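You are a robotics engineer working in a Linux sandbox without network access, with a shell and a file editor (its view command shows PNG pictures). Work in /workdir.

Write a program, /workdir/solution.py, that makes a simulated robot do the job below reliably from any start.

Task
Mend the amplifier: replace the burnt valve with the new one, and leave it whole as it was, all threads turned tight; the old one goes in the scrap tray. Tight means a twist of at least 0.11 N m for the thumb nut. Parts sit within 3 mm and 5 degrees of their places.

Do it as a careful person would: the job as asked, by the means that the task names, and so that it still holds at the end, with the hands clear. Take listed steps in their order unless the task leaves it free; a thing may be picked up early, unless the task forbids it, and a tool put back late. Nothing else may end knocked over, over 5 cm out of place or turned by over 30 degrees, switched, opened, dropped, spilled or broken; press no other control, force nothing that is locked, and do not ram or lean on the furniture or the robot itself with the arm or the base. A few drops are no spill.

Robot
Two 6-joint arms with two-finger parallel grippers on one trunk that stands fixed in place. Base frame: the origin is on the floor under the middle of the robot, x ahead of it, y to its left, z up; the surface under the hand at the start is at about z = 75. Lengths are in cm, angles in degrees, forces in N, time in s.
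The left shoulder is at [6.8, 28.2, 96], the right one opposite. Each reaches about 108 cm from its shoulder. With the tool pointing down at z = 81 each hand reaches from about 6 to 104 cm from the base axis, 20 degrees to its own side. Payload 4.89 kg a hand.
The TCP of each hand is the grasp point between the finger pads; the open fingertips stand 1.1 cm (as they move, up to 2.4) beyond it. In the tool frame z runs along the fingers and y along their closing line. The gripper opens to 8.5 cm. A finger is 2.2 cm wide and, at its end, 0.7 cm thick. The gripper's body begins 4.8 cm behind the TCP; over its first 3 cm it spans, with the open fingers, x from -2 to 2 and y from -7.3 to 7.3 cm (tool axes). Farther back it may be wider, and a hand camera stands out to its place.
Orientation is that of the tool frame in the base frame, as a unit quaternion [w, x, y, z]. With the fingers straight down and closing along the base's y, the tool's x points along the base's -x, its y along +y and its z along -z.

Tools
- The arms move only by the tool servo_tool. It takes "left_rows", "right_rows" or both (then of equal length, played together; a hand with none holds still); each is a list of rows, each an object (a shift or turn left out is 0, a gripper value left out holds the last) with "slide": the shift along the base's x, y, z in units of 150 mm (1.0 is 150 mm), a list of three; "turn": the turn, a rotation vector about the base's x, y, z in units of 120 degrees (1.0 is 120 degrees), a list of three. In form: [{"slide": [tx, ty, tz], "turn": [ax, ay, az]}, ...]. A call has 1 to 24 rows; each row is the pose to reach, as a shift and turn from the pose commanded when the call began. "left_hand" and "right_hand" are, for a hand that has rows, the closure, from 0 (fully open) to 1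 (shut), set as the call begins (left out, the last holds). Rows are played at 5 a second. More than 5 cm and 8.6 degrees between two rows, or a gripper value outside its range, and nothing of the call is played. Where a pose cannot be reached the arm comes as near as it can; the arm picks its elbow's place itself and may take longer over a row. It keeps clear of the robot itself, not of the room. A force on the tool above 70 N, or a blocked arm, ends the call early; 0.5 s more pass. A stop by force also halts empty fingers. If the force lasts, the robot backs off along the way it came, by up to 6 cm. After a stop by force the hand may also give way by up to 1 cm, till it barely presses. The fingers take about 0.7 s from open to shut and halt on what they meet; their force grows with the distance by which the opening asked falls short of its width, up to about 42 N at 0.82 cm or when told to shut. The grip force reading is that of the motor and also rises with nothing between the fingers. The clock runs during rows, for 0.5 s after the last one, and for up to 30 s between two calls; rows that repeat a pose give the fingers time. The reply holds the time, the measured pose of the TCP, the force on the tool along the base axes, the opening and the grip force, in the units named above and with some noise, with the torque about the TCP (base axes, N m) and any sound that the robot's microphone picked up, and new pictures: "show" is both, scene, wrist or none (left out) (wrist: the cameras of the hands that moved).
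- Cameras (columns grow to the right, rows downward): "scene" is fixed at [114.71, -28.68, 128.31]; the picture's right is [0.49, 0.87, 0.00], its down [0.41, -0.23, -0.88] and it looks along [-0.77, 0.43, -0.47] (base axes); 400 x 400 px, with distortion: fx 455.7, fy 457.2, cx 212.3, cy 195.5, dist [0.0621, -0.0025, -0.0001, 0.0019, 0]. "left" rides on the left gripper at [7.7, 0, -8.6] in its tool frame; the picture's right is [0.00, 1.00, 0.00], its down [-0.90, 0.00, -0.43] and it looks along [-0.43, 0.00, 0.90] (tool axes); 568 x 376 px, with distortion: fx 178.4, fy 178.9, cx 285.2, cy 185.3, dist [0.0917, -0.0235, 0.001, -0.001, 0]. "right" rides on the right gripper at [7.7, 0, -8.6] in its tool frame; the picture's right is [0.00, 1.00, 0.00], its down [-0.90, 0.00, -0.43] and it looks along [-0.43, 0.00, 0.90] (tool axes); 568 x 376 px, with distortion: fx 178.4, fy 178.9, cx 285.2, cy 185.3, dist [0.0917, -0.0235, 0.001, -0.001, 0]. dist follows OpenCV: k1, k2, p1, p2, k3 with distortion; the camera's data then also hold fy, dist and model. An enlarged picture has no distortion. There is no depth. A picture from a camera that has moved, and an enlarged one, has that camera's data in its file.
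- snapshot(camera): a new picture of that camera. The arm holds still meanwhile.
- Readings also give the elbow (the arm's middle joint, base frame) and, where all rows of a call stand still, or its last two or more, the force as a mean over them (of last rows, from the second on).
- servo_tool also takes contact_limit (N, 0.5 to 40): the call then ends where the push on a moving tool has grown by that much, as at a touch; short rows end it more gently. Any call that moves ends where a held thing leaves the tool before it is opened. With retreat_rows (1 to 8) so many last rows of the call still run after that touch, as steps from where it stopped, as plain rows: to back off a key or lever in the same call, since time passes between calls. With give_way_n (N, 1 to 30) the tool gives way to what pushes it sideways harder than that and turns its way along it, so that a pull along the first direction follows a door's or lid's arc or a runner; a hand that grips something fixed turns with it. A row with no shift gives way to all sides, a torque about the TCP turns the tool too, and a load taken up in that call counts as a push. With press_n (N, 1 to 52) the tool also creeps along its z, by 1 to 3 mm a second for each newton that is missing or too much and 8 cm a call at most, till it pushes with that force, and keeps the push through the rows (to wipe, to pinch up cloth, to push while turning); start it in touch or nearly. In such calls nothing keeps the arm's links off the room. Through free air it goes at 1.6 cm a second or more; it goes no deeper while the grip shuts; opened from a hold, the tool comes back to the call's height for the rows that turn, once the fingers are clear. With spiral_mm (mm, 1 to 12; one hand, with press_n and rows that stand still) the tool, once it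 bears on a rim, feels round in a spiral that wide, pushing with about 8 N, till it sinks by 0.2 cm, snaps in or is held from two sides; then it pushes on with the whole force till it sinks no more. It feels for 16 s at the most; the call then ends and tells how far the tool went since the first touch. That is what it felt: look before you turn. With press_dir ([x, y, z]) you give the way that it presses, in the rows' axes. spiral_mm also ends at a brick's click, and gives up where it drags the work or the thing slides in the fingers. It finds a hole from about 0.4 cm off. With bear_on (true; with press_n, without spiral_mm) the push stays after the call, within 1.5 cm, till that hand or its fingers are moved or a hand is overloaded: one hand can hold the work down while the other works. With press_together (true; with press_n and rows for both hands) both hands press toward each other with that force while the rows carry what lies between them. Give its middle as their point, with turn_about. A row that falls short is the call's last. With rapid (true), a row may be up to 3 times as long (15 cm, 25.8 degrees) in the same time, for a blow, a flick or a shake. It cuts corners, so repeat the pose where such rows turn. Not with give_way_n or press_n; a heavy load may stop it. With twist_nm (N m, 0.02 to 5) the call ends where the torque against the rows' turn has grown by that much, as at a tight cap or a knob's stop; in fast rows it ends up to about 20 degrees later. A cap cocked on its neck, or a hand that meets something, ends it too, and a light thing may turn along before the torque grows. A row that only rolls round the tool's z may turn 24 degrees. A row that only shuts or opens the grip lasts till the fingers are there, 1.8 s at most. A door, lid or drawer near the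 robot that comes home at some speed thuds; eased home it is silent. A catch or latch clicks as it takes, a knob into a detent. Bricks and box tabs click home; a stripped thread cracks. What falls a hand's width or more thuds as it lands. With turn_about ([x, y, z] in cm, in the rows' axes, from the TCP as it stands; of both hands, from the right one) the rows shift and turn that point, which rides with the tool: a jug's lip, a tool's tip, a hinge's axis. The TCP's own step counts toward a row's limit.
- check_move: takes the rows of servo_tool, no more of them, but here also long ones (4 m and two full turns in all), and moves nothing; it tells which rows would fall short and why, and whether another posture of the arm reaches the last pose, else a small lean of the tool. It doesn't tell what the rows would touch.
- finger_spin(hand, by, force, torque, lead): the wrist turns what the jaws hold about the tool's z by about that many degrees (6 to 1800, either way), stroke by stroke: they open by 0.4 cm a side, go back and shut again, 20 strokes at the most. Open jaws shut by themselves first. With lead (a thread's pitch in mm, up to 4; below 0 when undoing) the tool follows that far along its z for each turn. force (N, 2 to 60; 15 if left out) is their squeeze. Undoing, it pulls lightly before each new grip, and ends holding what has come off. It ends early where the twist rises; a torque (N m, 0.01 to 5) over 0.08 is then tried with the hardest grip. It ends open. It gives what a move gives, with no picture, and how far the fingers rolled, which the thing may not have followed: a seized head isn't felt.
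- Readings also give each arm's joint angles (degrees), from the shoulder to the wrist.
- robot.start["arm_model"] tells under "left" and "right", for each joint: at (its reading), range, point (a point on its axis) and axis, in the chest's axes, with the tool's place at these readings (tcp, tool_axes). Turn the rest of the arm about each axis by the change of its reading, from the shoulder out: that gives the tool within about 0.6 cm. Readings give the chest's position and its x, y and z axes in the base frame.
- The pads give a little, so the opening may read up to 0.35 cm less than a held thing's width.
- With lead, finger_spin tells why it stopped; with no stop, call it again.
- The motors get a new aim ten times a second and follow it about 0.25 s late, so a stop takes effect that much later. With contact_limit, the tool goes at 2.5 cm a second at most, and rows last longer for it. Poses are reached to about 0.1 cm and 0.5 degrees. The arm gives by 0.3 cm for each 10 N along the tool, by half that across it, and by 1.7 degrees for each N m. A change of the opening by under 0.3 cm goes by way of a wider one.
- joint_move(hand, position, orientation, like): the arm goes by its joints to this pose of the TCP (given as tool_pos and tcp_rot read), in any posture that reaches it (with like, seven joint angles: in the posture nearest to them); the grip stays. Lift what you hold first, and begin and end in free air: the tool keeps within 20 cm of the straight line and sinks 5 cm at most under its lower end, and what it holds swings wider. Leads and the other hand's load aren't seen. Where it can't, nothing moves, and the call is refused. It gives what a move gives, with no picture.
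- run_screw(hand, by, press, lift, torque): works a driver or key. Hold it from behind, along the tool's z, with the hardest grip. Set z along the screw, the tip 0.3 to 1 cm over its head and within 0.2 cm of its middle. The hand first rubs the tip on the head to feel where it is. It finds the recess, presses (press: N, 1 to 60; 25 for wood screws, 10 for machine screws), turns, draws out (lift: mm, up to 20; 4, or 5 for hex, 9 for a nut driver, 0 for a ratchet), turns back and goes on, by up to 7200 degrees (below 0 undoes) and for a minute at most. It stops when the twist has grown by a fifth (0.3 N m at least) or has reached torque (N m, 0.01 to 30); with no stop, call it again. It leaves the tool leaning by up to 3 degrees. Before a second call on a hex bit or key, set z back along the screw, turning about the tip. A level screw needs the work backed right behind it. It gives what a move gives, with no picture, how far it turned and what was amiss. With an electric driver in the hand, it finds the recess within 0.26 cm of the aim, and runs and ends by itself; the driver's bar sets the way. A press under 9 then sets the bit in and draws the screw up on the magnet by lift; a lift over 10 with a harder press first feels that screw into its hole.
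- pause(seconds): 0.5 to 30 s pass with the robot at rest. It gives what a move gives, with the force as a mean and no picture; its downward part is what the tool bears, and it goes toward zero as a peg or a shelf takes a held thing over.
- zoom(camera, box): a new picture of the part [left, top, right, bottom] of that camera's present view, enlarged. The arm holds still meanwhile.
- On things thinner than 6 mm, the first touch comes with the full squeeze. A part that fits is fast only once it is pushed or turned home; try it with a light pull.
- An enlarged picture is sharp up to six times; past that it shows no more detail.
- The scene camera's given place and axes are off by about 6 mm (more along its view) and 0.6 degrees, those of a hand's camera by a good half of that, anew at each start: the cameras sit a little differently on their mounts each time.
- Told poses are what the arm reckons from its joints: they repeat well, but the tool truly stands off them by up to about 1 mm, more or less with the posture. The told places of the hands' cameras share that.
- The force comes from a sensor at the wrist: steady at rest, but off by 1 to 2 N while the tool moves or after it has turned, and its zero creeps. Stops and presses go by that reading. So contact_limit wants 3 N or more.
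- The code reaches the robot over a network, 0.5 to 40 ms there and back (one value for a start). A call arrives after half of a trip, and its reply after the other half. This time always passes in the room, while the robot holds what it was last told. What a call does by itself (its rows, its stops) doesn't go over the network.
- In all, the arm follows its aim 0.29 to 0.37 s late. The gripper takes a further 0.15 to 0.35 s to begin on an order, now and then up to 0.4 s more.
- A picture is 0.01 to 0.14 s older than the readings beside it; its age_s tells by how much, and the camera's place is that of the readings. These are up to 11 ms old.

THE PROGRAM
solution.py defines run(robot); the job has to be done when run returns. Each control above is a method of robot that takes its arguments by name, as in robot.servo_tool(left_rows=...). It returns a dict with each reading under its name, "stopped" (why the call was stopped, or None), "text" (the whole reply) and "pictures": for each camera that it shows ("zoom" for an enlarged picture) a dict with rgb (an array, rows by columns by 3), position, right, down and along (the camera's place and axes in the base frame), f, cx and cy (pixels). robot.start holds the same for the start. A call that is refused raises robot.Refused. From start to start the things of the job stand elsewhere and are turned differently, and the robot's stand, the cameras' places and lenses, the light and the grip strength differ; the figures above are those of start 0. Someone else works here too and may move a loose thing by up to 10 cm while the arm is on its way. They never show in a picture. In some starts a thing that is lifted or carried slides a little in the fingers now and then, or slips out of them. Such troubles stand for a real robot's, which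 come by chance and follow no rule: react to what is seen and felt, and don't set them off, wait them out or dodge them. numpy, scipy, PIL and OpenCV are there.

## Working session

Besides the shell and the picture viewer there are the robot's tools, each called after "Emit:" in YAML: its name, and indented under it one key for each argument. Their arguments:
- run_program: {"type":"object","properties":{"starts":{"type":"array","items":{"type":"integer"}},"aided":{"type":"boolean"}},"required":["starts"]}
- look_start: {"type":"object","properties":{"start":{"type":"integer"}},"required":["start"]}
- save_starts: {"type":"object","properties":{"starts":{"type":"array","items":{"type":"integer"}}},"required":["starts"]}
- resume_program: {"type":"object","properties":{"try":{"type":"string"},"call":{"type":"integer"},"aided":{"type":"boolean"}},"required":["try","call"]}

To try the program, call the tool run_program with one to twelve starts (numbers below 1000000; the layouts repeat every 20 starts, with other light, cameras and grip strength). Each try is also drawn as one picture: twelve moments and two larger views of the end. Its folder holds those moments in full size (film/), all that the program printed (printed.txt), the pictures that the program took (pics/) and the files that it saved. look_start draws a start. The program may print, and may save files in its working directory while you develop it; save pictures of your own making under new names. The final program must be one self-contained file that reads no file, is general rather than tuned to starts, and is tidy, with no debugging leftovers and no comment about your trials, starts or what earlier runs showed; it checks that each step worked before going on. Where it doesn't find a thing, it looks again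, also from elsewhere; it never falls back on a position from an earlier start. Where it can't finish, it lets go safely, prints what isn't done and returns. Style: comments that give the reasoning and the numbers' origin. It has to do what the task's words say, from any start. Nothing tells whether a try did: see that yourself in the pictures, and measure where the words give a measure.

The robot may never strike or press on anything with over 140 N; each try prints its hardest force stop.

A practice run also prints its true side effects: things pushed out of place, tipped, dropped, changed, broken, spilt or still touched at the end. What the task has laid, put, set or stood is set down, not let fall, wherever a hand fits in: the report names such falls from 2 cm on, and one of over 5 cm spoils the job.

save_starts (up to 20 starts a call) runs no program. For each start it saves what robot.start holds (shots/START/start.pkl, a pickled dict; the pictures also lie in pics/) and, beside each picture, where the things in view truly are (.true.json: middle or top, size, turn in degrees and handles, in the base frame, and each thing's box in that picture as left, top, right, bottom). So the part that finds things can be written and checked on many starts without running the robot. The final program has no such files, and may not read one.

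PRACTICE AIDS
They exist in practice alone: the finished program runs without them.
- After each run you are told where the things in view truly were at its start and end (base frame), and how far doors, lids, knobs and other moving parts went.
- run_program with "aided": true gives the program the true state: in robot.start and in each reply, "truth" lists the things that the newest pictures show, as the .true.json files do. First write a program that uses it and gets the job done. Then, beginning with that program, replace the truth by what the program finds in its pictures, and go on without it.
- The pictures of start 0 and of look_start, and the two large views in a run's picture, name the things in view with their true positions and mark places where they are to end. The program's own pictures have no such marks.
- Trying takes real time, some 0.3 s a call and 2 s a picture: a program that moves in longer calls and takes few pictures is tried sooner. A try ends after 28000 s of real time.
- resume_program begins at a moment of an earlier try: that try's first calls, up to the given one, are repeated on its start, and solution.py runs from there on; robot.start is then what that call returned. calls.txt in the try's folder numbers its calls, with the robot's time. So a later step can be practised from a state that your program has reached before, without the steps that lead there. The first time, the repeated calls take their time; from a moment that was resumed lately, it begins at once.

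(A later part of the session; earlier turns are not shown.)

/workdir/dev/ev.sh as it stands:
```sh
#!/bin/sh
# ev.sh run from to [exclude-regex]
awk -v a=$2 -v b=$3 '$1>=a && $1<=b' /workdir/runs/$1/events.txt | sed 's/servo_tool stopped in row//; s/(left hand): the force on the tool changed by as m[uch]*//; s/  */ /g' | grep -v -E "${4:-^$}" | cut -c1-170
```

Emit:
run_program:
  starts: [124,125,128,129,132,133,136,137]
  aided: true

```text
start 124: the program ran to its end; ended at 2169 s after 948 calls; force stops 0; side effects: none; picture: runs/028_start124/film.png
truly, at the start (base frame, cm): valve guard middle [61.0, 13.0, 87.2], turned -90.0 degrees; new valve middle [61.5, 40.4, 77.8], turned -11.0 degrees; power valve middle [61.0, 17.4, 83.1], turned -90.0 degrees; power valve middle [61.0, 8.6, 83.1], turned -90.0 degrees; screening can middle [61.0, 13.0, 82.7], turned -90.0 degrees; thumb nut middle [61.0, 21.5, 88.7], turned -90.0 degrees; thumb nut middle [61.0, 4.5, 88.7], turned -90.0 degrees; burnt valve middle [61.0, 13.0, 82.2], turned -90.0 degrees; scrap top [61.0, -4.2, 75.4], turned 164.0 degrees; scrap tray middle [61.0, -4.2, 76.4], turned 164.0 degrees; valve holder middle [65.0, 30.0, 76.2], turned -90.0 degrees; amplifier middle [64.0, 13.0, 81.9], turned -90.0 degrees; marker middle [75.8, 34.9, 75.7], turned -86.0 degrees; guitar pick middle [76.9, -6.9, 75.1], turned -90.0 degrees; drive middle [81.8, 44.0, 80.8], turned -90.0 degrees; tin lid middle [80.0, 1.0, 77.8], turned -90.0 degrees
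truly, at the end (base frame, cm): valve guard middle [61.0, 13.0, 87.2], turned -90.0 degrees; new valve middle [61.5, 40.4, 77.8], turned -11.0 degrees; power valve middle [61.0, 17.4, 83.1], turned -90.0 degrees; power valve middle [61.0, 8.6, 83.1], turned -90.0 degrees; screening can middle [61.0, 13.0, 82.7], turned -90.0 degrees; thumb nut middle [56.0, 34.5, 75.7], turned 48.0 degrees; thumb nut middle [54.5, -13.6, 75.7], turned 154.0 degrees; burnt valve middle [61.0, 13.0, 82.2], turned -90.0 degrees; scrap top [61.0, -4.2, 75.4], turned 164.0 degrees; scrap tray middle [61.0, -4.2, 76.4], turned 164.0 degrees; guitar pick middle [76.9, -6.9, 75.1], turned -90.0 degrees; amplifier middle [64.0, 13.0, 81.9], turned -90.0 degrees; guitar pick middle [81.3, -11.5, 75.1], turned -40.0 degrees; tin lid middle [80.0, 1.0, 77.8], turned -90.0 degrees; pick tin middle [80.0, 1.0, 76.5], turned -90.0 degrees; guitar pick middle [85.9, -7.1, 75.1], turned 10.0 degrees
truly, parts that move: charger switch turns from -12 (shut) to 12 (open) degrees: -12 at the start, -12 to -12 on the way, -12 at the end; second spring contact slides from 0 (shut) to 4 (open) mm: -0 at the start, -0 to -0 on the way, -0 at the end; first spring contact slides from 0 (shut) to 4 (open) mm: -0 at the start, -0 to -0 on the way, -0 at the end; copy button slides from 0 (shut) to 2 (open) mm: -0 at the start, -0 to -0 on the way, -0 at the end
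the left nut slipped out of the fingers; trying again
the left nut slipped out of the fingers; trying again
the jaws had no room round the left nut; trying again
the jaws had no room round the left nut; trying again
the left nut slipped out of the fingers; trying again
the hand met something on its way down; trying again
the hand met something on its way down; trying again
the hand met something on its way down; trying again
the hand met something on its way down; trying again
the left nut slipped out of the fingers; trying again
the right nut slipped out of the fingers; trying again
the right nut slipped out of the fingers; trying again
the right nut slipped out of the fingers; trying again
the right nut slipped out of the fingers; trying again
the right nut slipped out of the fingers; trying again

start 125: the program ran to its end; ended at 1241 s after 473 calls; force stops 0; side effects: va guard on the floor; picture: runs/028_start125/film.png
truly, at the start (base frame, cm): valve guard middle [66.0, 13.0, 87.2], turned -90.0 degrees; new valve middle [59.6, 0.6, 77.8], turned 40.0 degrees; power valve middle [66.0, 17.4, 83.1], turned -90.0 degrees; power valve middle [66.0, 8.6, 83.1], turned -90.0 degrees; screening can middle [66.0, 13.0, 82.7], turned -90.0 degrees; thumb nut middle [66.0, 21.5, 88.7], turned -90.0 degrees; thumb nut middle [66.0, 4.5, 88.7], turned -90.0 degrees; burnt valve middle [66.0, 13.0, 82.2], turned -90.0 degrees; scrap top [70.0, -7.0, 75.4], turned -90.0 degrees; valve holder middle [70.0, 30.0, 76.2], turned -90.0 degrees; amplifier middle [69.0, 13.0, 81.9], turned -90.0 degrees; marker middle [80.8, 34.9, 75.7], turned -86.0 degrees; drive middle [86.8, 44.0, 80.8], turned -90.0 degrees; charger switch middle [85.7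, 28.6, 78.0], turned to -12.0 degrees (shut -12.0, open 12.0); scrap tray middle [70.0, -7.0, 76.4], turned -90.0 degrees; drive middle [91.0, 44.0, 80.8], turned -90.0 degrees
truly, at the end (base frame, cm): valve guard middle [37.4, 27.9, 0.7], turned -139.0 degrees; new valve middle [59.6, 0.6, 77.8], turned 40.0 degrees; power valve middle [66.0, 17.4, 83.1], turned -90.0 degrees; power valve middle [66.0, 8.6, 83.1], turned -90.0 degrees; screening can middle [66.0, 13.0, 82.7], turned -90.0 degrees; thumb nut middle [61.0, 33.0, 75.7], turned -30.0 degrees; thumb nut middle [59.5, -7.5, 75.7], turned -45.0 degrees; burnt valve middle [66.0, 13.0, 82.2], turned -90.0 degrees; scrap top [70.0, -7.0, 75.4], turned -90.0 degrees; amplifier middle [69.0, 13.0, 81.9], turned -90.0 degrees; scrap tray middle [70.0, -7.0, 76.4], turned -90.0 degrees; guitar pick middle [81.9, -6.9, 75.1], turned -90.0 degrees; valve holder middle [70.0, 30.0, 76.2], turned -90.0 degrees; tin lid middle [85.0, 1.0, 77.8], turned -90.0 degrees; pick tin middle [85.0, 1.0, 76.5], turned -90.0 degrees; battery middle [85.0, 15.0, 75.7], turned -104.0 degrees
truly, parts that move: charger switch turns from -12 (shut) to 12 (open) degrees: -12 at the start, -12 to -12 on the way, -12 at the end; second spring contact slides from 0 (shut) to 4 (open) mm: -0 at the start, -0 to -0 on the way, -0 at the end; first spring contact slides from 0 (shut) to 4 (open) mm: -0 at the start, -0 to -0 on the way, -0 at the end; copy button slides from 0 (shut) to 2 (open) mm: -0 at the start, -0 to -0 on the way, -0 at the end; dock switch turns from -12 (shut) to 12 (open) degrees: -12 at the start, -12 to -12 on the way, -12 at the end
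the guard slipped out of the fingers; trying again
the guard slipped out of the fingers; trying again
the guard is not where it was; trying again
the guard slipped out of the fingers; trying again

start 128: the program ran to its end; ended at 1597 s after 734 calls; force stops 0; side effects: none; picture: runs/028_start128/film.png
truly, at the start (base frame, cm): valve guard middle [61.0, 3.0, 87.2], turned -90.0 degrees; new valve middle [58.4, 19.2, 77.8], turned -108.0 degrees; power valve middle [61.0, 7.4, 83.1], turned -90.0 degrees; power valve middle [61.0, -1.4, 83.1], turned -90.0 degrees; screening can middle [61.0, 3.0, 82.7], turned -90.0 degrees; thumb nut middle [61.0, 11.5, 88.7], turned -90.0 degrees; thumb nut middle [61.0, -5.5, 88.7], turned -90.0 degrees; burnt valve middle [61.0, 3.0, 82.2], turned -90.0 degrees; scrap top [65.0, -17.0, 75.4], turned -90.0 degrees; scrap tray middle [65.0, -17.0, 76.4], turned -90.0 degrees; valve holder middle [65.0, 20.0, 76.2], turned -90.0 degrees; drive middle [81.8, 34.0, 80.8], turned -90.0 degrees; marker middle [75.8, 24.8, 75.7], turned -86.0 degrees; drive middle [86.0, 34.0, 80.8], turned -90.0 degrees; charger switch middle [80.7, 18.6, 78.0], turned to -12.0 degrees (shut -12.0, open 12.0)
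truly, at the end (base frame, cm): valve guard middle [61.0, 3.0, 87.2], turned -90.0 degrees; new valve middle [54.1, 10.8, 76.1], turned -27.0 degrees; power valve middle [61.0, 7.4, 83.1], turned -90.0 degrees; power valve middle [61.0, -1.4, 83.1], turned -90.0 degrees; screening can middle [61.0, 3.0, 82.7], turned -90.0 degrees; thumb nut middle [63.0, 17.3, 75.7], turned -10.0 degrees; thumb nut middle [54.5, -13.0, 75.7], turned 42.0 degrees; burnt valve middle [61.0, 3.0, 82.2], turned -90.0 degrees; scrap top [65.0, -17.0, 75.4], turned -90.0 degrees; scrap tray middle [65.0, -17.0, 76.4], turned -90.0 degrees; amplifier middle [64.0, 3.0, 81.9], turned -90.0 degrees; guitar pick middle [76.9, -16.9, 75.1], turned -90.0 degrees; tin lid middle [80.0, -9.0, 77.8], turned -90.0 degrees; pick tin middle [80.0, -9.0, 76.5], turned -90.0 degrees; guitar pick middle [81.3, -21.5, 75.1], turned -40.0 degrees; battery middle [80.0, 5.0, 75.7], turned -104.0 degrees
truly, parts that move: charger switch turns from -12 (shut) to 12 (open) degrees: -12 at the start, -12 to -12 on the way, -12 at the end; second spring contact slides from 0 (shut) to 4 (open) mm: -0 at the start, -0 to -0 on the way, -0 at the end; first spring contact slides from 0 (shut) to 4 (open) mm: -0 at the start, -0 to -0 on the way, -0 at the end; copy button slides from 0 (shut) to 2 (open) mm: -0 at the start, -0 to -0 on the way, -0 at the end
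the left nut slipped out of the fingers; trying again
the left nut slipped out of the fingers; trying again
the left nut is not where it was; trying again
the left nut is not where it was; trying again
the left nut is not where it was; trying again
the left nut is not where it was; trying again
the left nut is not where it was; trying again
the left nut is not where it was; trying again
the left nut is not where it was; trying again
the left nut is not where it was; trying again
the left nut is not where it was; trying again
the right nut slipped out of the fingers; trying again
the right nut slipped out of the fingers; trying again
the right nut slipped out of the fingers; trying again
the right nut slipped out of the fingers; trying again
the right nut slipped out of the fingers; trying again

start 129: the program ran to its end; ended at 1148 s after 392 calls; force stops 0; side effects: none; picture: runs/028_start129/film.png
truly, at the start (base frame, cm): valve guard middle [66.0, -2.0, 87.2], turned -90.0 degrees; new valve middle [58.1, 8.3, 77.8], turned 4.0 degrees; power valve middle [66.0, 2.4, 83.1], turned -90.0 degrees; power valve middle [66.0, -6.4, 83.1], turned -90.0 degrees; screening can middle [66.0, -2.0, 82.7], turned -90.0 degrees; thumb nut middle [66.0, 6.5, 88.7], turned -90.0 degrees; thumb nut middle [66.0, -10.5, 88.7], turned -90.0 degrees; burnt valve middle [66.0, -2.0, 82.2], turned -90.0 degrees; scrap top [65.9, -19.4, 75.4], turned -22.0 degrees; scrap tray middle [65.9, -19.4, 76.4], turned -22.0 degrees; valve holder middle [70.0, 15.0, 76.2], turned -90.0 degrees; amplifier middle [69.0, -2.0, 81.9], turned -90.0 degrees; guitar pick middle [81.9, -21.9, 75.1], turned -90.0 degrees; tin lid middle [85.0, -14.0, 77.8],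 turned -90.0 degrees
truly, at the end (base frame, cm): valve guard middle [57.1, -3.8, 75.7], turned -82.0 degrees; new valve middle [14.2, 11.4, 5.6], turned -132.0 degrees; power valve middle [66.0, 2.4, 83.1], turned -90.0 degrees; power valve middle [66.0, -6.4, 83.1], turned -90.0 degrees; screening can middle [66.0, -2.0, 82.7], turned -90.0 degrees; thumb nut middle [61.0, 18.0, 75.7], turned -28.0 degrees; thumb nut middle [67.0, 24.0, 75.7], turned -59.0 degrees; burnt valve middle [66.0, -2.0, 82.2], turned -90.0 degrees; scrap top [66.2, -19.7, 75.4], turned -22.0 degrees; amplifier middle [69.0, -2.0, 81.9], turned -90.0 degrees; scrap tray middle [66.2, -19.7, 76.4], turned -22.0 degrees; valve holder middle [70.0, 15.0, 76.2], turned -90.0 degrees; battery middle [85.0, 0.0, 75.7], turned -104.0 degrees; tin lid middle [85.0, -14.0, 77.8], turned -90.0 degrees; battery middle [86.0, 3.3, 75.7], turned -82.0 degrees; pick tin middle [85.0, -14.0, 76.5], turned -90.0 degrees
truly, parts that move: charger switch turns from -12 (shut) to 12 (open) degrees: -12 at the start, -12 to -12 on the way, -12 at the end; second spring contact slides from 0 (shut) to 4 (open) mm: -0 at the start, -0 to -0 on the way, -0 at the end; first spring contact slides from 0 (shut) to 4 (open) mm: -0 at the start, -0 to -0 on the way, -0 at the end; copy button slides from 0 (shut) to 2 (open) mm: -0 at the start, -0 to -0 on the way, -0 at the end; dock switch turns from -12 (shut) to 12 (open) degrees: -12 at the start, -12 to -12 on the way, -12 at the end
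the guard slipped out of the fingers; trying again
the jaws had no room round the guard; trying again
the jaws had no room round the guard; trying again
the jaws had no room round the guard; trying again
the jaws had no room round the guard; trying again
the jaws had no room round the guard; trying again
the jaws had no room round the guard; trying again
the jaws had no room round the guard; trying again
the jaws had no room round the guard; trying again
the jaws had no room round the guard; trying again

start 132: the program ran to its end; ended at 1872 s after 856 calls; force stops 0; side effects: va nut1 on the floor; picture: runs/028_start132/film.png
truly, at the start (base frame, cm): valve guard middle [61.0, 3.0, 87.2], turned -90.0 degrees; new valve middle [74.4, 10.7, 77.8], turned -113.0 degrees; power valve middle [61.0, 7.4, 83.1], turned -90.0 degrees; power valve middle [61.0, -1.4, 83.1], turned -90.0 degrees; screening can middle [61.0, 3.0, 82.7], turned -90.0 degrees; thumb nut middle [61.0, 11.5, 88.7], turned -90.0 degrees; thumb nut middle [61.0, -5.5, 88.7], turned -90.0 degrees; burnt valve middle [61.0, 3.0, 82.2], turned -90.0 degrees; scrap top [65.0, -17.0, 75.4], turned -90.0 degrees; scrap tray middle [65.0, -17.0, 76.4], turned -90.0 degrees; valve holder middle [65.0, 20.0, 76.2], turned -90.0 degrees; amplifier middle [64.0, 3.0, 81.9], turned -90.0 degrees; guitar pick middle [76.9, -16.9, 75.1], turned -90.0 degrees; tin lid middle [80.0, -9.0, 77.8], turned -90.0 degrees
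truly, at the end (base frame, cm): valve guard middle [61.0, 3.0, 87.2], turned -90.0 degrees; new valve middle [74.4, 10.7, 77.8], turned -113.0 degrees; power valve middle [61.0, 7.4, 83.1], turned -90.0 degrees; power valve middle [61.0, -1.4, 83.1], turned -90.0 degrees; screening can middle [61.0, 3.0, 82.7], turned -90.0 degrees; thumb nut middle [56.0, 24.4, 75.7], turned 104.0 degrees; thumb nut middle [-37.7, 77.0, 1.1], turned 119.0 degrees; burnt valve middle [61.0, 3.0, 82.2], turned -90.0 degrees; scrap top [65.0, -17.0, 75.4], turned -90.0 degrees; amplifier middle [64.0, 3.0, 81.9], turned -90.0 degrees; tin lid middle [80.0, -9.0, 77.8], turned -90.0 degrees; battery middle [80.0, 5.0, 75.7], turned -104.0 degrees; scrap tray middle [65.0, -17.0, 76.4], turned -90.0 degrees; pick tin middle [80.0, -9.0, 76.5], turned -90.0 degrees; battery middle [81.0, 8.3, 75.7], turned -82.0 degrees; valve holder middle [65.0, 20.0, 76.2], turned -90.0 degrees
truly, parts that move: charger switch turns from -12 (shut) to 12 (open) degrees: -12 at the start, -12 to -12 on the way, -12 at the end; second spring contact slides from 0 (shut) to 4 (open) mm: -0 at the start, -0 to -0 on the way, -0 at the end; first spring contact slides from 0 (shut) to 4 (open) mm: -0 at the start, -0 to -0 on the way, -0 at the end; copy button slides from 0 (shut) to 2 (open) mm: -0 at the start, -0 to -0 on the way, -0 at the end
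the left nut slipped out of the fingers; trying again
the hand met something on its way down; trying again
the hand met something on its way down; trying again
the hand met something on its way down; trying again
the left nut slipped out of the fingers; trying again
the left nut slipped out of the fingers; trying again
the right nut slipped out of the fingers; trying again
the right nut slipped out of the fingers; trying again
the right nut slipped out of the fingers; trying again
the right nut slipped out of the fingers; trying again
the right nut slipped out of the fingers; trying again

start 133: the program ran to its end; ended at 1790 s after 680 calls; force stops 0; side effects: none; picture: runs/028_start133/film.png
truly, at the start (base frame, cm): valve guard middle [66.0, 13.0, 87.2], turned -90.0 degrees; new valve middle [80.0, 21.1, 77.8], turned -67.0 degrees; power valve middle [66.0, 17.4, 83.1], turned -90.0 degrees; power valve middle [66.0, 8.6, 83.1], turned -90.0 degrees; screening can middle [66.0, 13.0, 82.7], turned -90.0 degrees; thumb nut middle [66.0, 21.5, 88.7], turned -90.0 degrees; thumb nut middle [66.0, 4.5, 88.7], turned -90.0 degrees; burnt valve middle [66.0, 13.0, 82.2], turned -90.0 degrees; scrap top [70.0, -7.0, 75.4], turned -90.0 degrees; valve holder middle [70.0, 30.0, 76.2], turned -90.0 degrees; amplifier middle [69.0, 13.0, 81.9], turned -90.0 degrees; marker middle [80.8, 34.9, 75.7], turned -86.0 degrees; charger switch middle [85.7, 28.6, 78.0], turned to -12.0 degrees (shut -12.0, open 12.0)
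truly, at the end (base frame, cm): valve guard middle [65.6, 49.5, 75.7], turned -89.0 degrees; new valve middle [80.0, 21.1, 77.8], turned -67.0 degrees; power valve middle [66.0, 17.4, 83.1], turned -90.0 degrees; power valve middle [66.0, 8.6, 83.1], turned -90.0 degrees; screening can middle [66.0, 13.0, 82.7], turned -90.0 degrees; thumb nut middle [61.2, 32.9, 75.7], turned -30.0 degrees; thumb nut middle [59.6, -3.1, 75.7], turned -59.0 degrees; burnt valve middle [66.0, 13.0, 82.2], turned -90.0 degrees; scrap top [70.0, -7.0, 75.4], turned -90.0 degrees; pen middle [80.9, 55.4, 75.4], turned -93.0 degrees; drive middle [86.8, 44.0, 80.8], turned -90.0 degrees; valve holder middle [70.0, 30.0, 76.2], turned -90.0 degrees; marker middle [80.8, 34.9, 75.7], turned -86.0 degrees; drive middle [91.0, 44.0, 80.8], turned -90.0 degrees; dock switch middle [87.4, 64.0, 80.6], turned to -12.0 degrees (shut -12.0, open 12.0); drive dock middle [90.3, 60.0, 77.7], turned -90.0 degrees
truly, parts that move: charger switch turns from -12 (shut) to 12 (open) degrees: -12 at the start, -12 to -12 on the way, -12 at the end; second spring contact slides from 0 (shut) to 4 (open) mm: -0 at the start, -0 to -0 on the way, -0 at the end; first spring contact slides from 0 (shut) to 4 (open) mm: -0 at the start, -0 to -0 on the way, -0 at the end; dock switch turns from -12 (shut) to 12 (open) degrees: -12 at the start, -12 to -12 on the way, -12 at the end
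the guard slipped out of the fingers; trying again
the guard slipped out of the fingers; trying again
the guard slipped out of the fingers; trying again
the guard slipped out of the fingers; trying again
the jaws had no room round the guard; trying again
the guard slipped out of the fingers; trying again
the guard slipped out of the fingers; trying again
the guard slipped out of the fingers; trying again
the guard slipped out of the fingers; trying again

start 136: the program ran to its end; ended at 1973 s after 891 calls; force stops 0; side effects: none; picture: runs/028_start136/film.png
truly, at the start (base frame, cm): valve guard middle [76.0, 3.0, 87.2], turned -90.0 degrees; new valve middle [68.5, 16.2, 77.8], turned -95.0 degrees; power valve middle [76.0, 7.4, 83.1], turned -90.0 degrees; power valve middle [76.0, -1.4, 83.1], turned -90.0 degrees; screening can middle [76.0, 3.0, 82.7], turned -90.0 degrees; thumb nut middle [76.0, 11.5, 88.7], turned -90.0 degrees; thumb nut middle [76.0, -5.5, 88.7], turned -90.0 degrees; burnt valve middle [76.0, 3.0, 82.2], turned -90.0 degrees; scrap top [80.0, -17.0, 75.4], turned -90.0 degrees; valve holder middle [80.0, 20.0, 76.2], turned -90.0 degrees; scrap tray middle [80.0, -17.0, 76.4], turned -90.0 degrees; amplifier middle [79.0, 3.0, 81.9], turned -90.0 degrees; marker middle [90.8, 24.8, 75.7], turned -86.0 degrees
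truly, at the end (base frame, cm): valve guard middle [76.0, 3.0, 87.2], turned -89.0 degrees; new valve middle [68.5, 16.2, 77.8], turned -95.0 degrees; power valve middle [76.0, 7.4, 83.1], turned -90.0 degrees; power valve middle [76.0, -1.4, 83.1], turned -90.0 degrees; screening can middle [76.0, 3.0, 82.7], turned -90.0 degrees; thumb nut middle [71.0, 24.5, 75.7], turned -74.0 degrees; thumb nut middle [75.9, -8.2, 75.7], turned 32.0 degrees; burnt valve middle [76.0, 3.0, 82.2], turned -90.0 degrees; scrap top [80.0, -17.0, 75.4], turned -90.0 degrees; scrap tray middle [80.0, -17.0, 76.4], turned -90.0 degrees; amplifier middle [79.0, 3.0, 81.9], turned -90.0 degrees; tin lid middle [95.0, -9.0, 77.8], turned -90.0 degrees; guitar pick middle [91.9, -16.9, 75.1], turned -90.0 degrees; pick tin middle [95.0, -9.0, 76.5], turned -90.0 degrees; guitar pick middle [96.3, -21.5, 75.1], turned -40.0 degrees; battery middle [95.0, 5.0, 75.7], turned -104.0 degrees
truly, parts that move: charger switch turns from -12 (shut) to 12 (open) degrees: -12 at the start, -12 to -12 on the way, -12 at the end; second spring contact slides from 0 (shut) to 4 (open) mm: -0 at the start, -0 to -0 on the way, -0 at the end; first spring contact slides from 0 (shut) to 4 (open) mm: -0 at the start, -0 to -0 on the way, -0 at the end; copy button slides from 0 (shut) to 2 (open) mm: -0 at the start, -0 to -0 on the way, -0 at the end
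the left nut slipped out of the fingers; trying again
the left nut slipped out of the fingers; trying again
the left nut slipped out of the fingers; trying again
the left nut slipped out of the fingers; trying again
the left nut slipped out of the fingers; trying again
the left nut slipped out of the fingers; trying again
the left nut slipped out of the fingers; trying again
the hand met something on its way down; trying again
the left nut slipped out of the fingers; trying again
the left nut slipped out of the fingers; trying again
the right nut slipped out of the fingers; trying again
the right nut slipped out of the fingers; trying again
the hand met something on its way down; trying again
the hand met something on its way down; trying again
the hand met something on its way down; trying again
the hand met something on its way down; trying again
the jaws had no room round the right nut; trying again
the hand met something on its way down; trying again
the hand met something on its way down; trying again
the jaws had no room round the right nut; trying again
the jaws had no room round the right nut; trying again

start 137: the program ran to its end; ended at 1140 s after 426 calls; force stops 0; side effects: va guard on the floor; va guard was dropped, not set down; picture: runs/028_start137/film.png
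truly, at the start (base frame, cm): valve guard middle [61.0, 8.0, 87.2], turned -90.0 degrees; new valve middle [52.5, 0.7, 77.8], turned 147.0 degrees; power valve middle [61.0, 12.4, 83.1], turned -90.0 degrees; power valve middle [61.0, 3.6, 83.1], turned -90.0 degrees; screening can middle [61.0, 8.0, 82.7], turned -90.0 degrees; thumb nut middle [61.0, 16.5, 88.7], turned -90.0 degrees; thumb nut middle [61.0, -0.5, 88.7], turned -90.0 degrees; burnt valve middle [61.0, 8.0, 82.2], turned -90.0 degrees; scrap top [65.0, -12.0, 75.4], turned -90.0 degrees; drive middle [81.8, 39.0, 80.8], turned -90.0 degrees; drive middle [86.0, 39.0, 80.8], turned -90.0 degrees; copy button middle [82.5, 51.2, 80.5], slid to -0.0 (shut 0.0, open 0.2); valve holder middle [65.0, 25.0, 76.2], turned -90.0 degrees; pen middle [75.9, 50.4, 75.4], turned -93.0 degrees; marker middle [75.8, 29.9, 75.7], turned -86.0 degrees; drive middle [90.2, 39.0, 80.8], turned -90.0 degrees
truly, at the end (base frame, cm): valve guard middle [20.4, 9.2, 0.7], turned -64.0 degrees; new valve middle [50.1, -5.2, 76.1], turned -24.0 degrees; power valve middle [61.0, 12.4, 83.1], turned -90.0 degrees; power valve middle [61.0, 3.6, 83.1], turned -90.0 degrees; screening can middle [61.0, 8.0, 82.7], turned -90.0 degrees; thumb nut middle [56.0, 28.1, 75.7], turned -30.0 degrees; thumb nut middle [54.6, -8.0, 75.7], turned -60.0 degrees; burnt valve middle [61.0, 8.0, 82.2], turned -90.0 degrees; scrap top [65.0, -12.0, 75.4], turned -90.0 degrees; valve holder middle [65.0, 25.0, 76.2], turned -90.0 degrees; amplifier middle [64.0, 8.0, 81.9], turned -90.0 degrees; marker middle [75.8, 29.9, 75.7], turned -86.0 degrees; charger switch middle [80.7, 23.6, 78.0], turned to -12.0 degrees (shut -12.0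, open 12.0); battery middle [80.0, 10.0, 75.7], turned -104.0 degrees; battery middle [81.0, 13.3, 75.7], turned -82.0 degrees; scrap tray middle [65.0, -12.0, 76.4], turned -90.0 degrees
truly, parts that move: copy button slides from 0 (shut) to 2 (open) mm: -0 at the start, -0 to -0 on the way, -0 at the end; second spring contact slides from 0 (shut) to 4 (open) mm: -0 at the start, -0 to -0 on the way, -0 at the end; charger switch turns from -12 (shut) to 12 (open) degrees: -12 at the start, -12 to -12 on the way, -12 at the end; first spring contact slides from 0 (shut) to 4 (open) mm: -0 at the start, -0 to -0 on the way, -0 at the end; dock switch turns from -12 (shut) to 12 (open) degrees: -12 at the start, -12 to -12 on the way, -12 at the end
the guard slipped out of the fingers; trying again
the guard slipped out of the fingers; trying again
the guard slipped out of the fingers; trying again
```

```bash
cd /workdir; python dev/gym.py 028 | sed -E 's/on its way down/BUMP/g; s/ e\[[^]]*\]//g; s/GYM (left nut|right nut|guard) //; s/\| (room )?round the [a-z ]+//g' | cut -c1-260
```

```text
== 028_start124
  160 left nut uv [-3.4 14.6 14.5] | 180 found 62,31,1.5 180.0/180 | park | park | park | ok setbacks 1
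  402 left nut uv [-3.5 14.6 15.3] | 422 found 57,27,-0.0 0.0/0 | BUMP | BUMP | BUMP | BUMP | park | ok setbacks 5
  494 left nut uv [-2.7 13.1 15.4] | 538 found 50,32,0.0 0.0/0 | park | ok setbacks 1
  604 right nut uv [ -0. -15.5 5.8] | 624 found 61,-3,0.4 0.0/0 | park | ok setbacks 1
  662 right nut uv [ -0.1 -12.5 15.4] | 682 found 60,-2,1.9 180.0/180 | park | park | park | ok setbacks 1
  760 right nut uv [ -0. -15.4 9.5] | 780 found 61,-3,0.4 0.0/0 | park | ok setbacks 1
  825 right nut uv [ -6.5 -26.5 -0. ] | ok setbacks 0
  848 right nut uv [ 0. -15.5 5.8] | 868 found 61,-3,0.4 0.0/0 | park | ok setbacks 1
  907 right nut uv [ 0. -15.5 4.9] | 927 found 61,-3,0.4 0.0/0 | park | ok setbacks 1
== 028_start125
  160 guard uv [-7.8 4.5 12. ] | 180 found 59,18,-0.0 0.0/0 | park | park | ok setbacks 1
  240 guard uv [-7.7 6.4 6.8] | 260 found 58,20,-0.1 0.0/0 | park | park | ok setbacks 1
  340 guard uv [-3.8 2.2 15.4] | no | no | no | no | no | no | guard was not found | FAILED the guard was not found
== 028_start128
  112 left nut uv [-1.9 24.5 8.3] | 132 found 59,28,0.0 0.0/0 | park | ok setbacks 1
  167 left nut uv [-2. 17.6 14.1] | 211 found 63,17,1.6 180.0/180 | not where it was | 233 found 63,17,1.6 180.0/180 | not where it was | 255 found 63,17,1.6 180.0/180 | not where it was | 277 found 63,17,1.6 180.0/180 | not where it was | 299 found 63,17,1.6 
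  437 right nut uv [-0. -9.4 15.4] | 457 found 61,-7,13.1 0.0/0 | park | ok setbacks 1
  496 right nut uv [ -0. -15.5 7.7] | 516 found 61,-13,2.9 0.0/0 | park | ok setbacks 1
  553 right nut uv [ -0. -15.5 12.3] | 573 found 61,-13,3.0 0.0/0 | park | ok setbacks 1
  612 right nut uv [ -6.5 -16.1 3.4] | 633 found 54,-13,0.1 0.0/0 | park | ok setbacks 1
  696 right nut uv [ 0. -15.5 13.7] | 716 found 61,-12,2.9 0.0/0 | park | ok setbacks 1
== 028_start129
  158 guard uv [-5. 2.9 15.4] | 179 found 56,1,-1.2 5.7/180 | DRAG | 205 found 58,-3,-1.2 7.0/180 | DRAG | 231 found 57,-7,-1.2 0.0/180 | DRAG | 257 found 58,-3,-1.2 5.6/180 | DRAG | 282 found 58,-7,-1.2 0.0/180 | DRAG | 308 found 58,-3,-1.2 5.4/180 | DRAG | 3
== 028_start132
  135 left nut uv [-3.5 14.6 13.4] | 155 found 57,18,-0.1 0.0/0 | BUMP | BUMP | BUMP | park | ok setbacks 4
  222 left nut uv [-4.3 18.5 5.5] | 242 found 52,22,1.4 180.0/180 | park | park | park | ok setbacks 1
  322 left nut uv [-5. 21.5 -0. ] | ok setbacks 0
  373 left nut uv [-5. 21.5 5.3] | 393 found 56,24,-0.1 0.0/0 | park | ok setbacks 1
  453 right nut uv [ 0. -15.5 10.6] | 473 found 61,-13,2.7 0.0/0 | park | ok setbacks 1
  510 right nut uv [ 0. -15.5 10.8] | 530 found 61,-13,2.7 0.0/0 | park | ok setbacks 1
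  567 right nut uv [ 0.1 -15.5 10.6] | 587 found 61,-13,2.7 0.0/0 | park | ok setbacks 1
  625 right nut uv [ 0. -15.5 15.2] | 645 found 61,-13,2.7 0.0/0 | park | ok setbacks 1
  707 right nut uv [ 0.1 -11. 15.4] | no | no | no | no | no | no | no | no | nut was not found | FAILED the right nut was not found
== 028_start133
  164 guard uv [-9. -0. 11.6] | 184 found 57,13,0.0 0.0/0 | park | ok setbacks 1
  225 guard uv [-8.9 -0. 6.4] | 245 found 57,13,0.0 0.0/0 | park | ok setbacks 1
  288 guard uv [-8.2 9.6 4.1] | 308 found 58,24,0.0 0.0/0 | park | ok setbacks 1
  347 guard uv [-5.9 0.1 15.4] | 367 found 60,13,0.0 0.0/0 | DRAG | 392 found 58,17,0.0 0.0/0 | park | park | ok setbacks 2
  451 guard uv [-8.9 1.5 4.1] | 471 found 57,15,0.0 0.0/0 | park | ok setbacks 1
  514 guard uv [-8. 10.1 5.8] | 534 found 58,23,0.1 0.0/0 | park | ok setbacks 1
  575 guard uv [-9. 0. 15.4] | 596 found 57,13,0.0 0.0/0 | park | ok setbacks 1
  638 guard uv [-8.9 0. 7.2] | 658 found 57,13,0.0 0.0/0 | park | ok setbacks 1
== 028_start136
  107 left nut uv [-0.7 11.9 15.4] | 127 found 75,15,0.0 0.0/0 | park | 177 found 71,24,0.0 0.0/0 | park | ok setbacks 2
  210 left nut uv [-0.3 9.9 15.4] | 255 found 76,26,1.5 180.0/180 | 284 found 76,26,1.6 180.0/180 | park | 313 found 76,26,1.5 180.0/180 | park | park | park | ok setbacks 3
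  388 left nut uv [-1.6 15.4 12.5] | 408 found 75,19,0.0 0.0/0 | park | ok setbacks 1
  446 left nut uv [-1.5 15.4 9.8] | 467 found 74,18,0.0 0.0/0 | BUMP | park | ok setbacks 2
  514 left nut uv [-1.2 13.7 15.4] | 558 found 78,14,1.5 180.0/180 | park | park | park | ok setbacks 1
  633 left nut uv [-1.5 15.4 13.8] | 653 found 73,19,0.0 0.0/0 | park | ok setbacks 1
  721 right nut uv [ -6.5 -16. 2.8] | 741 found 69,-13,0.0 0.0/0 | park | ok setbacks 1
  777 right nut uv [ 0.1 -15.5 14.7] | 798 found 76,-9,1.6 180.0/180 | BUMP | BUMP | DRAG | BUMP | DRAG | BUMP | DRAG | 843 found 76,-8,1.5 180.0/180 | DRAG | BUMP | DRAG | BUMP | DRAG | no | 883 found 76,-8,1.5 180.0/180 | DRAG | FAILED too many setbacks
== 028_start137
  159 guard uv [-5.9 3.5 15.4] | 180 found 54,12,-0.0 0.0/0 | park | park | ok setbacks 1
  240 guard uv [-7.5 8.4 6.9] | 261 found 53,17,0.0 0.0/0 | park | park | ok setbacks 1
  316 guard uv [-4.8 2.8 15.3] | no | no | no | guard was not found | FAILED the guard was not found
```

```bash
cd /workdir && f() { sh dev/ev.sh $1 $2 $3 | grep -E 'RAISED the (hand|left|right)| ! |= \[|draw_out [lr]' | grep -v 'take RAISED\|draw_out RAISED' | cut -c1-130; echo; }; f 028_start124 422 470; f 028_start132 155 190; f 028_start136 467 480; f 028_start136 798 884; sh dev/ev.sh 028_start128 211 240 | cut -c1-130 | head -24
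```

```text
 422 1002.2 = [57.32 27.16 77.57 y126.7 t180.0]
 427 1014.5 = [57.39 27.10 74.97 y6.7 t0.0] ERR left nut [ 0.09 -0.1 0.01] tilt 0.0/0
 429 1016.9 ! 3 [] pos [57.41, 27.19, 79.66] F [0.3, 0.6, 0.6] T -0.01 w 3.6
 431 1020.3 = [57.39 27.10 77.57 y111.7 t180.0]
 435 1028.8 = [57.33 27.11 74.97 y6.7 t0.0] ERR left nut [ 0.03 -0.09 0.01] tilt 0.0/0
 437 1031.2 ! 3 [] pos [57.3, 27.19, 79.68] F [-1.1, 0.3, 0.8] T -0.02 w 3.6
 439 1034.9 = [57.33 27.11 77.57 y141.7 t180.0]
 443 1043.9 = [57.37 27.12 74.97 y6.7 t0.0] ERR left nut [ 0.07 -0.08 0.01] tilt 0.0/0
 445 1046.3 ! 3 [] pos [57.38, 27.14, 79.67] F [-0.1, 0.4, 0.6] T 0.0 w 3.6
 447 1049.8 = [57.07 27.52 77.57 y126.7 t180.0]
 451 1058.4 = [57.41 27.10 74.97 y6.7 t0.0] ERR left nut [ 0.11 -0.1 0.01] tilt 0.0/0
 453 1060.8 ! 3 [] pos [57.08, 27.56, 79.69] F [-0.4, 0.0, 1.0] T -0.01 w 3.6
 455 1064.0 = [57.41 27.10 77.57 y156.7 t180.0]
 459 1073.3 = [57.40 27.17 74.97 y6.7 t0.0] ERR left nut [ 0.1 -0.03 0.01] tilt 0.0/0
 462 1076.2 = [57.43 27.13 74.97 y6.7 t0.0] ERR left nut [ 0.13 -0.07 0.01] tilt 0.0/0
 466 1080.6 = [55.97 34.47 77.63 y150.0 t179.9]

 155 444.1 = [57.32 17.60 77.47 y113.7 t180.0]
 160 456.3 = [57.32 17.53 74.87 y8.7 t0.0] ERR left nut [-0.08 -0.07 -0.09] tilt 0.0/0
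 162 458.6 ! 3 [] pos [57.35, 17.54, 79.6] F [-0.1, -0.3, 0.0] T 0.03 w 3.55
 164 462.1 = [57.32 17.53 77.47 y98.7 t180.0]
 168 470.5 = [57.33 17.54 74.87 y8.7 t0.0] ERR left nut [-0.07 -0.06 -0.09] tilt 0.0/0
 170 472.9 ! 3 [] pos [57.39, 17.55, 79.63] F [0.2, -0.9, 0.8] T 0.0 w 3.55
 172 476.4 = [57.33 17.54 77.47 y128.7 t180.0]
 176 485.4 = [57.32 17.55 74.87 y8.7 t0.0] ERR left nut [-0.08 -0.05 -0.09] tilt 0.0/0
 178 487.8 ! 3 [] pos [57.42, 17.54, 79.57] F [0.2, -1.0, 1.4] T 0.01 w 3.55
 180 491.3 = [57.32 17.55 77.47 y158.7 t180.0]
 184 500.3 = [57.38 17.57 74.87 y8.7 t0.0] ERR left nut [-0.02 -0.03 -0.09] tilt 0.0/0
 187 503.3 = [57.38 17.58 74.87 y8.7 t0.0] ERR left nut [-0.02 -0.02 -0.09] tilt 0.0/0

 467 1027.6 = [74.43 18.38 77.62 y68.7 t180.0]
 472 1041.1 = [74.42 18.37 75.02 y8.7 t0.0] ERR left nut [ 0.02 -0.03 0.06] tilt 0.0/0
 474 1043.5 ! 3 [] pos [74.45, 18.37, 79.67] F [-0.5, 0.1, 1.5] T -0.01 w 3.57
 476 1046.9 = [74.42 18.37 77.62 y143.7 t180.0]

 798 1795.3 = [76.29 -9.75 77.85 y-84.0 t165.0]
 800 1801.5 ! 9 [] pos [74.54, -8.42, 90.05] F [-0.2, -1.1, 0.6] T -0.02 w 3.57
 802 1803.9 = [76.04 -9.75 77.85 y-99.0 t165.0]
 806 1813.3 = [76.20 -8.78 76.56 y-174.0 t180.0] ERR right nut [-0. 0.02 0.12] tilt 180.0/180
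 808 1816.2 ! 5 [] pos [76.03, -9.71, 78.56] F [-0.2, -0.9, 1.8] T 0.02 w 3.57
 810 1819.8 = [76.25 -9.26 77.85 y-84.0 t165.0]
 810 1819.8 draw_out right nut
 810 1819.8 = [76.20 -9.39 78.85 y90.0 t165.0]
 813 1829.0 ! 9 ['heard: pop'] pos [74.96, -8.55, 89.97] F [0.4, -1.1, -0.3] T 0.03 w 0.0
 815 1831.6 = [76.25 -9.26 77.85 y-84.0 t165.0]
 815 1831.6 draw_out right nut
 815 1831.6 = [76.20 -9.39 78.85 y90.0 t165.0]
 817 1837.3 ! 10 [] pos [74.98, -8.56, 89.97] F [0.4, -1.7, -1.3] T 0.02 w 0.0
 819 1839.7 = [76.25 -9.26 77.85 y-84.0 t165.0]
 819 1839.7 draw_out right nut
 819 1839.7 = [76.04 -9.37 78.85 y75.0 t165.0]
 823 1852.5 ! 11 [] pos [76.04, -9.4, 79.07] F [-0.5, -0.6, 2.0] T 0.0 w 0.0
 843 1880.7 = [76.11 -9.10 77.84 y-85.2 t165.0]
 843 1880.7 draw_out right nut
 843 1880.7 = [76.03 -8.74 78.84 y90.0 t165.0]
 846 1888.8 ! 9 [] pos [75.15, -8.08, 90.16] F [-0.9, -0.9, 2.2] T -0.01 w 0.0
 848 1891.4 = [76.11 -9.10 77.84 y-85.2 t165.0]
 848 1891.4 draw_out right nut
 848 1891.4 = [76.03 -8.74 78.84 y90.0 t165.0]
 850 1896.5 ! 9 [] pos [75.17, -8.09, 90.18] F [-0.6, -0.2, 1.1] T 0.01 w 0.0
 852 1898.9 = [76.11 -9.10 77.84 y-85.2 t165.0]
 852 1898.9 draw_out right nut
 852 1898.9 = [75.87 -8.72 78.84 y75.0 t165.0]
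 856 1911.9 ! 12 [] pos [75.86, -8.79, 79.08] F [0.2, -0.1, 0.7] T 0.01 w 0.0
 883 1948.4 = [75.96 -9.11 77.82 y-94.3 t165.0]
 883 1948.4 draw_out right nut
 883 1948.4 = [75.87 -8.73 78.82 y75.0 t165.0]

 211 535.1 fit [62.95 17.33 75.13 y-5.4 t0.1] 0.85
 211 535.1 fit [62.95 17.33 75.13 y-5.3 t0.1] 0.85
 211 535.1 fit [62.96 17.34 76.59 y174.7 t180.0] 0.82
 211 535.1 = True [62.96 17.34 76.59 y174.7 t180.0] ERR left nut [-0.04 0.04 0.15] tilt 180.0/180
 211 535.1 best left nut 
 211 535.1 = [63.68 17.93 77.92 y39.7 t150.0]
 214 546.7 glance left nut
 215 546.7 fit [62.79 18.24 76.59 y174.7 t180.0] 0.26
 215 546.7 glance RAISED the left nut is not where it was
 215 546.7 take RAISED the left nut is not where it was
 215 546.7 withdraw 
 217 550.1 take left nut
 217 550.1 find left nut
 225 560.4 scan 0.3s [62.96 17.34 75.09 y0.0 t0.0] [63.26 17.34 75.09 y0.0 t0.0]
 225 560.4 inspect left nut [62.96 17.34 75.09 y0.0 t0.0]
 233 569.9 fit [62.95 17.31 75.13 y-5.7 t1.3] 0.84
 233 569.9 fit [62.95 17.31 75.13 y-6.0 t0.7] 0.84
 233 569.9 fit [62.95 17.34 76.59 y174.0 t180.0] 0.80
 233 569.9 = True [62.95 17.34 76.59 y174.0 t180.0] ERR left nut [-0.05 0.04 0.15] tilt 180.0/180
 233 569.9 best left nut 
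 233 569.9 = [63.68 17.92 77.91 y39.0 t150.0]
 236 582.1 glance left nut
 237 582.1 fit [62.67 18.10 76.59 y174.0 t180.0] 0.24
 237 582.1 glance RAISED the left nut is not where it was
```

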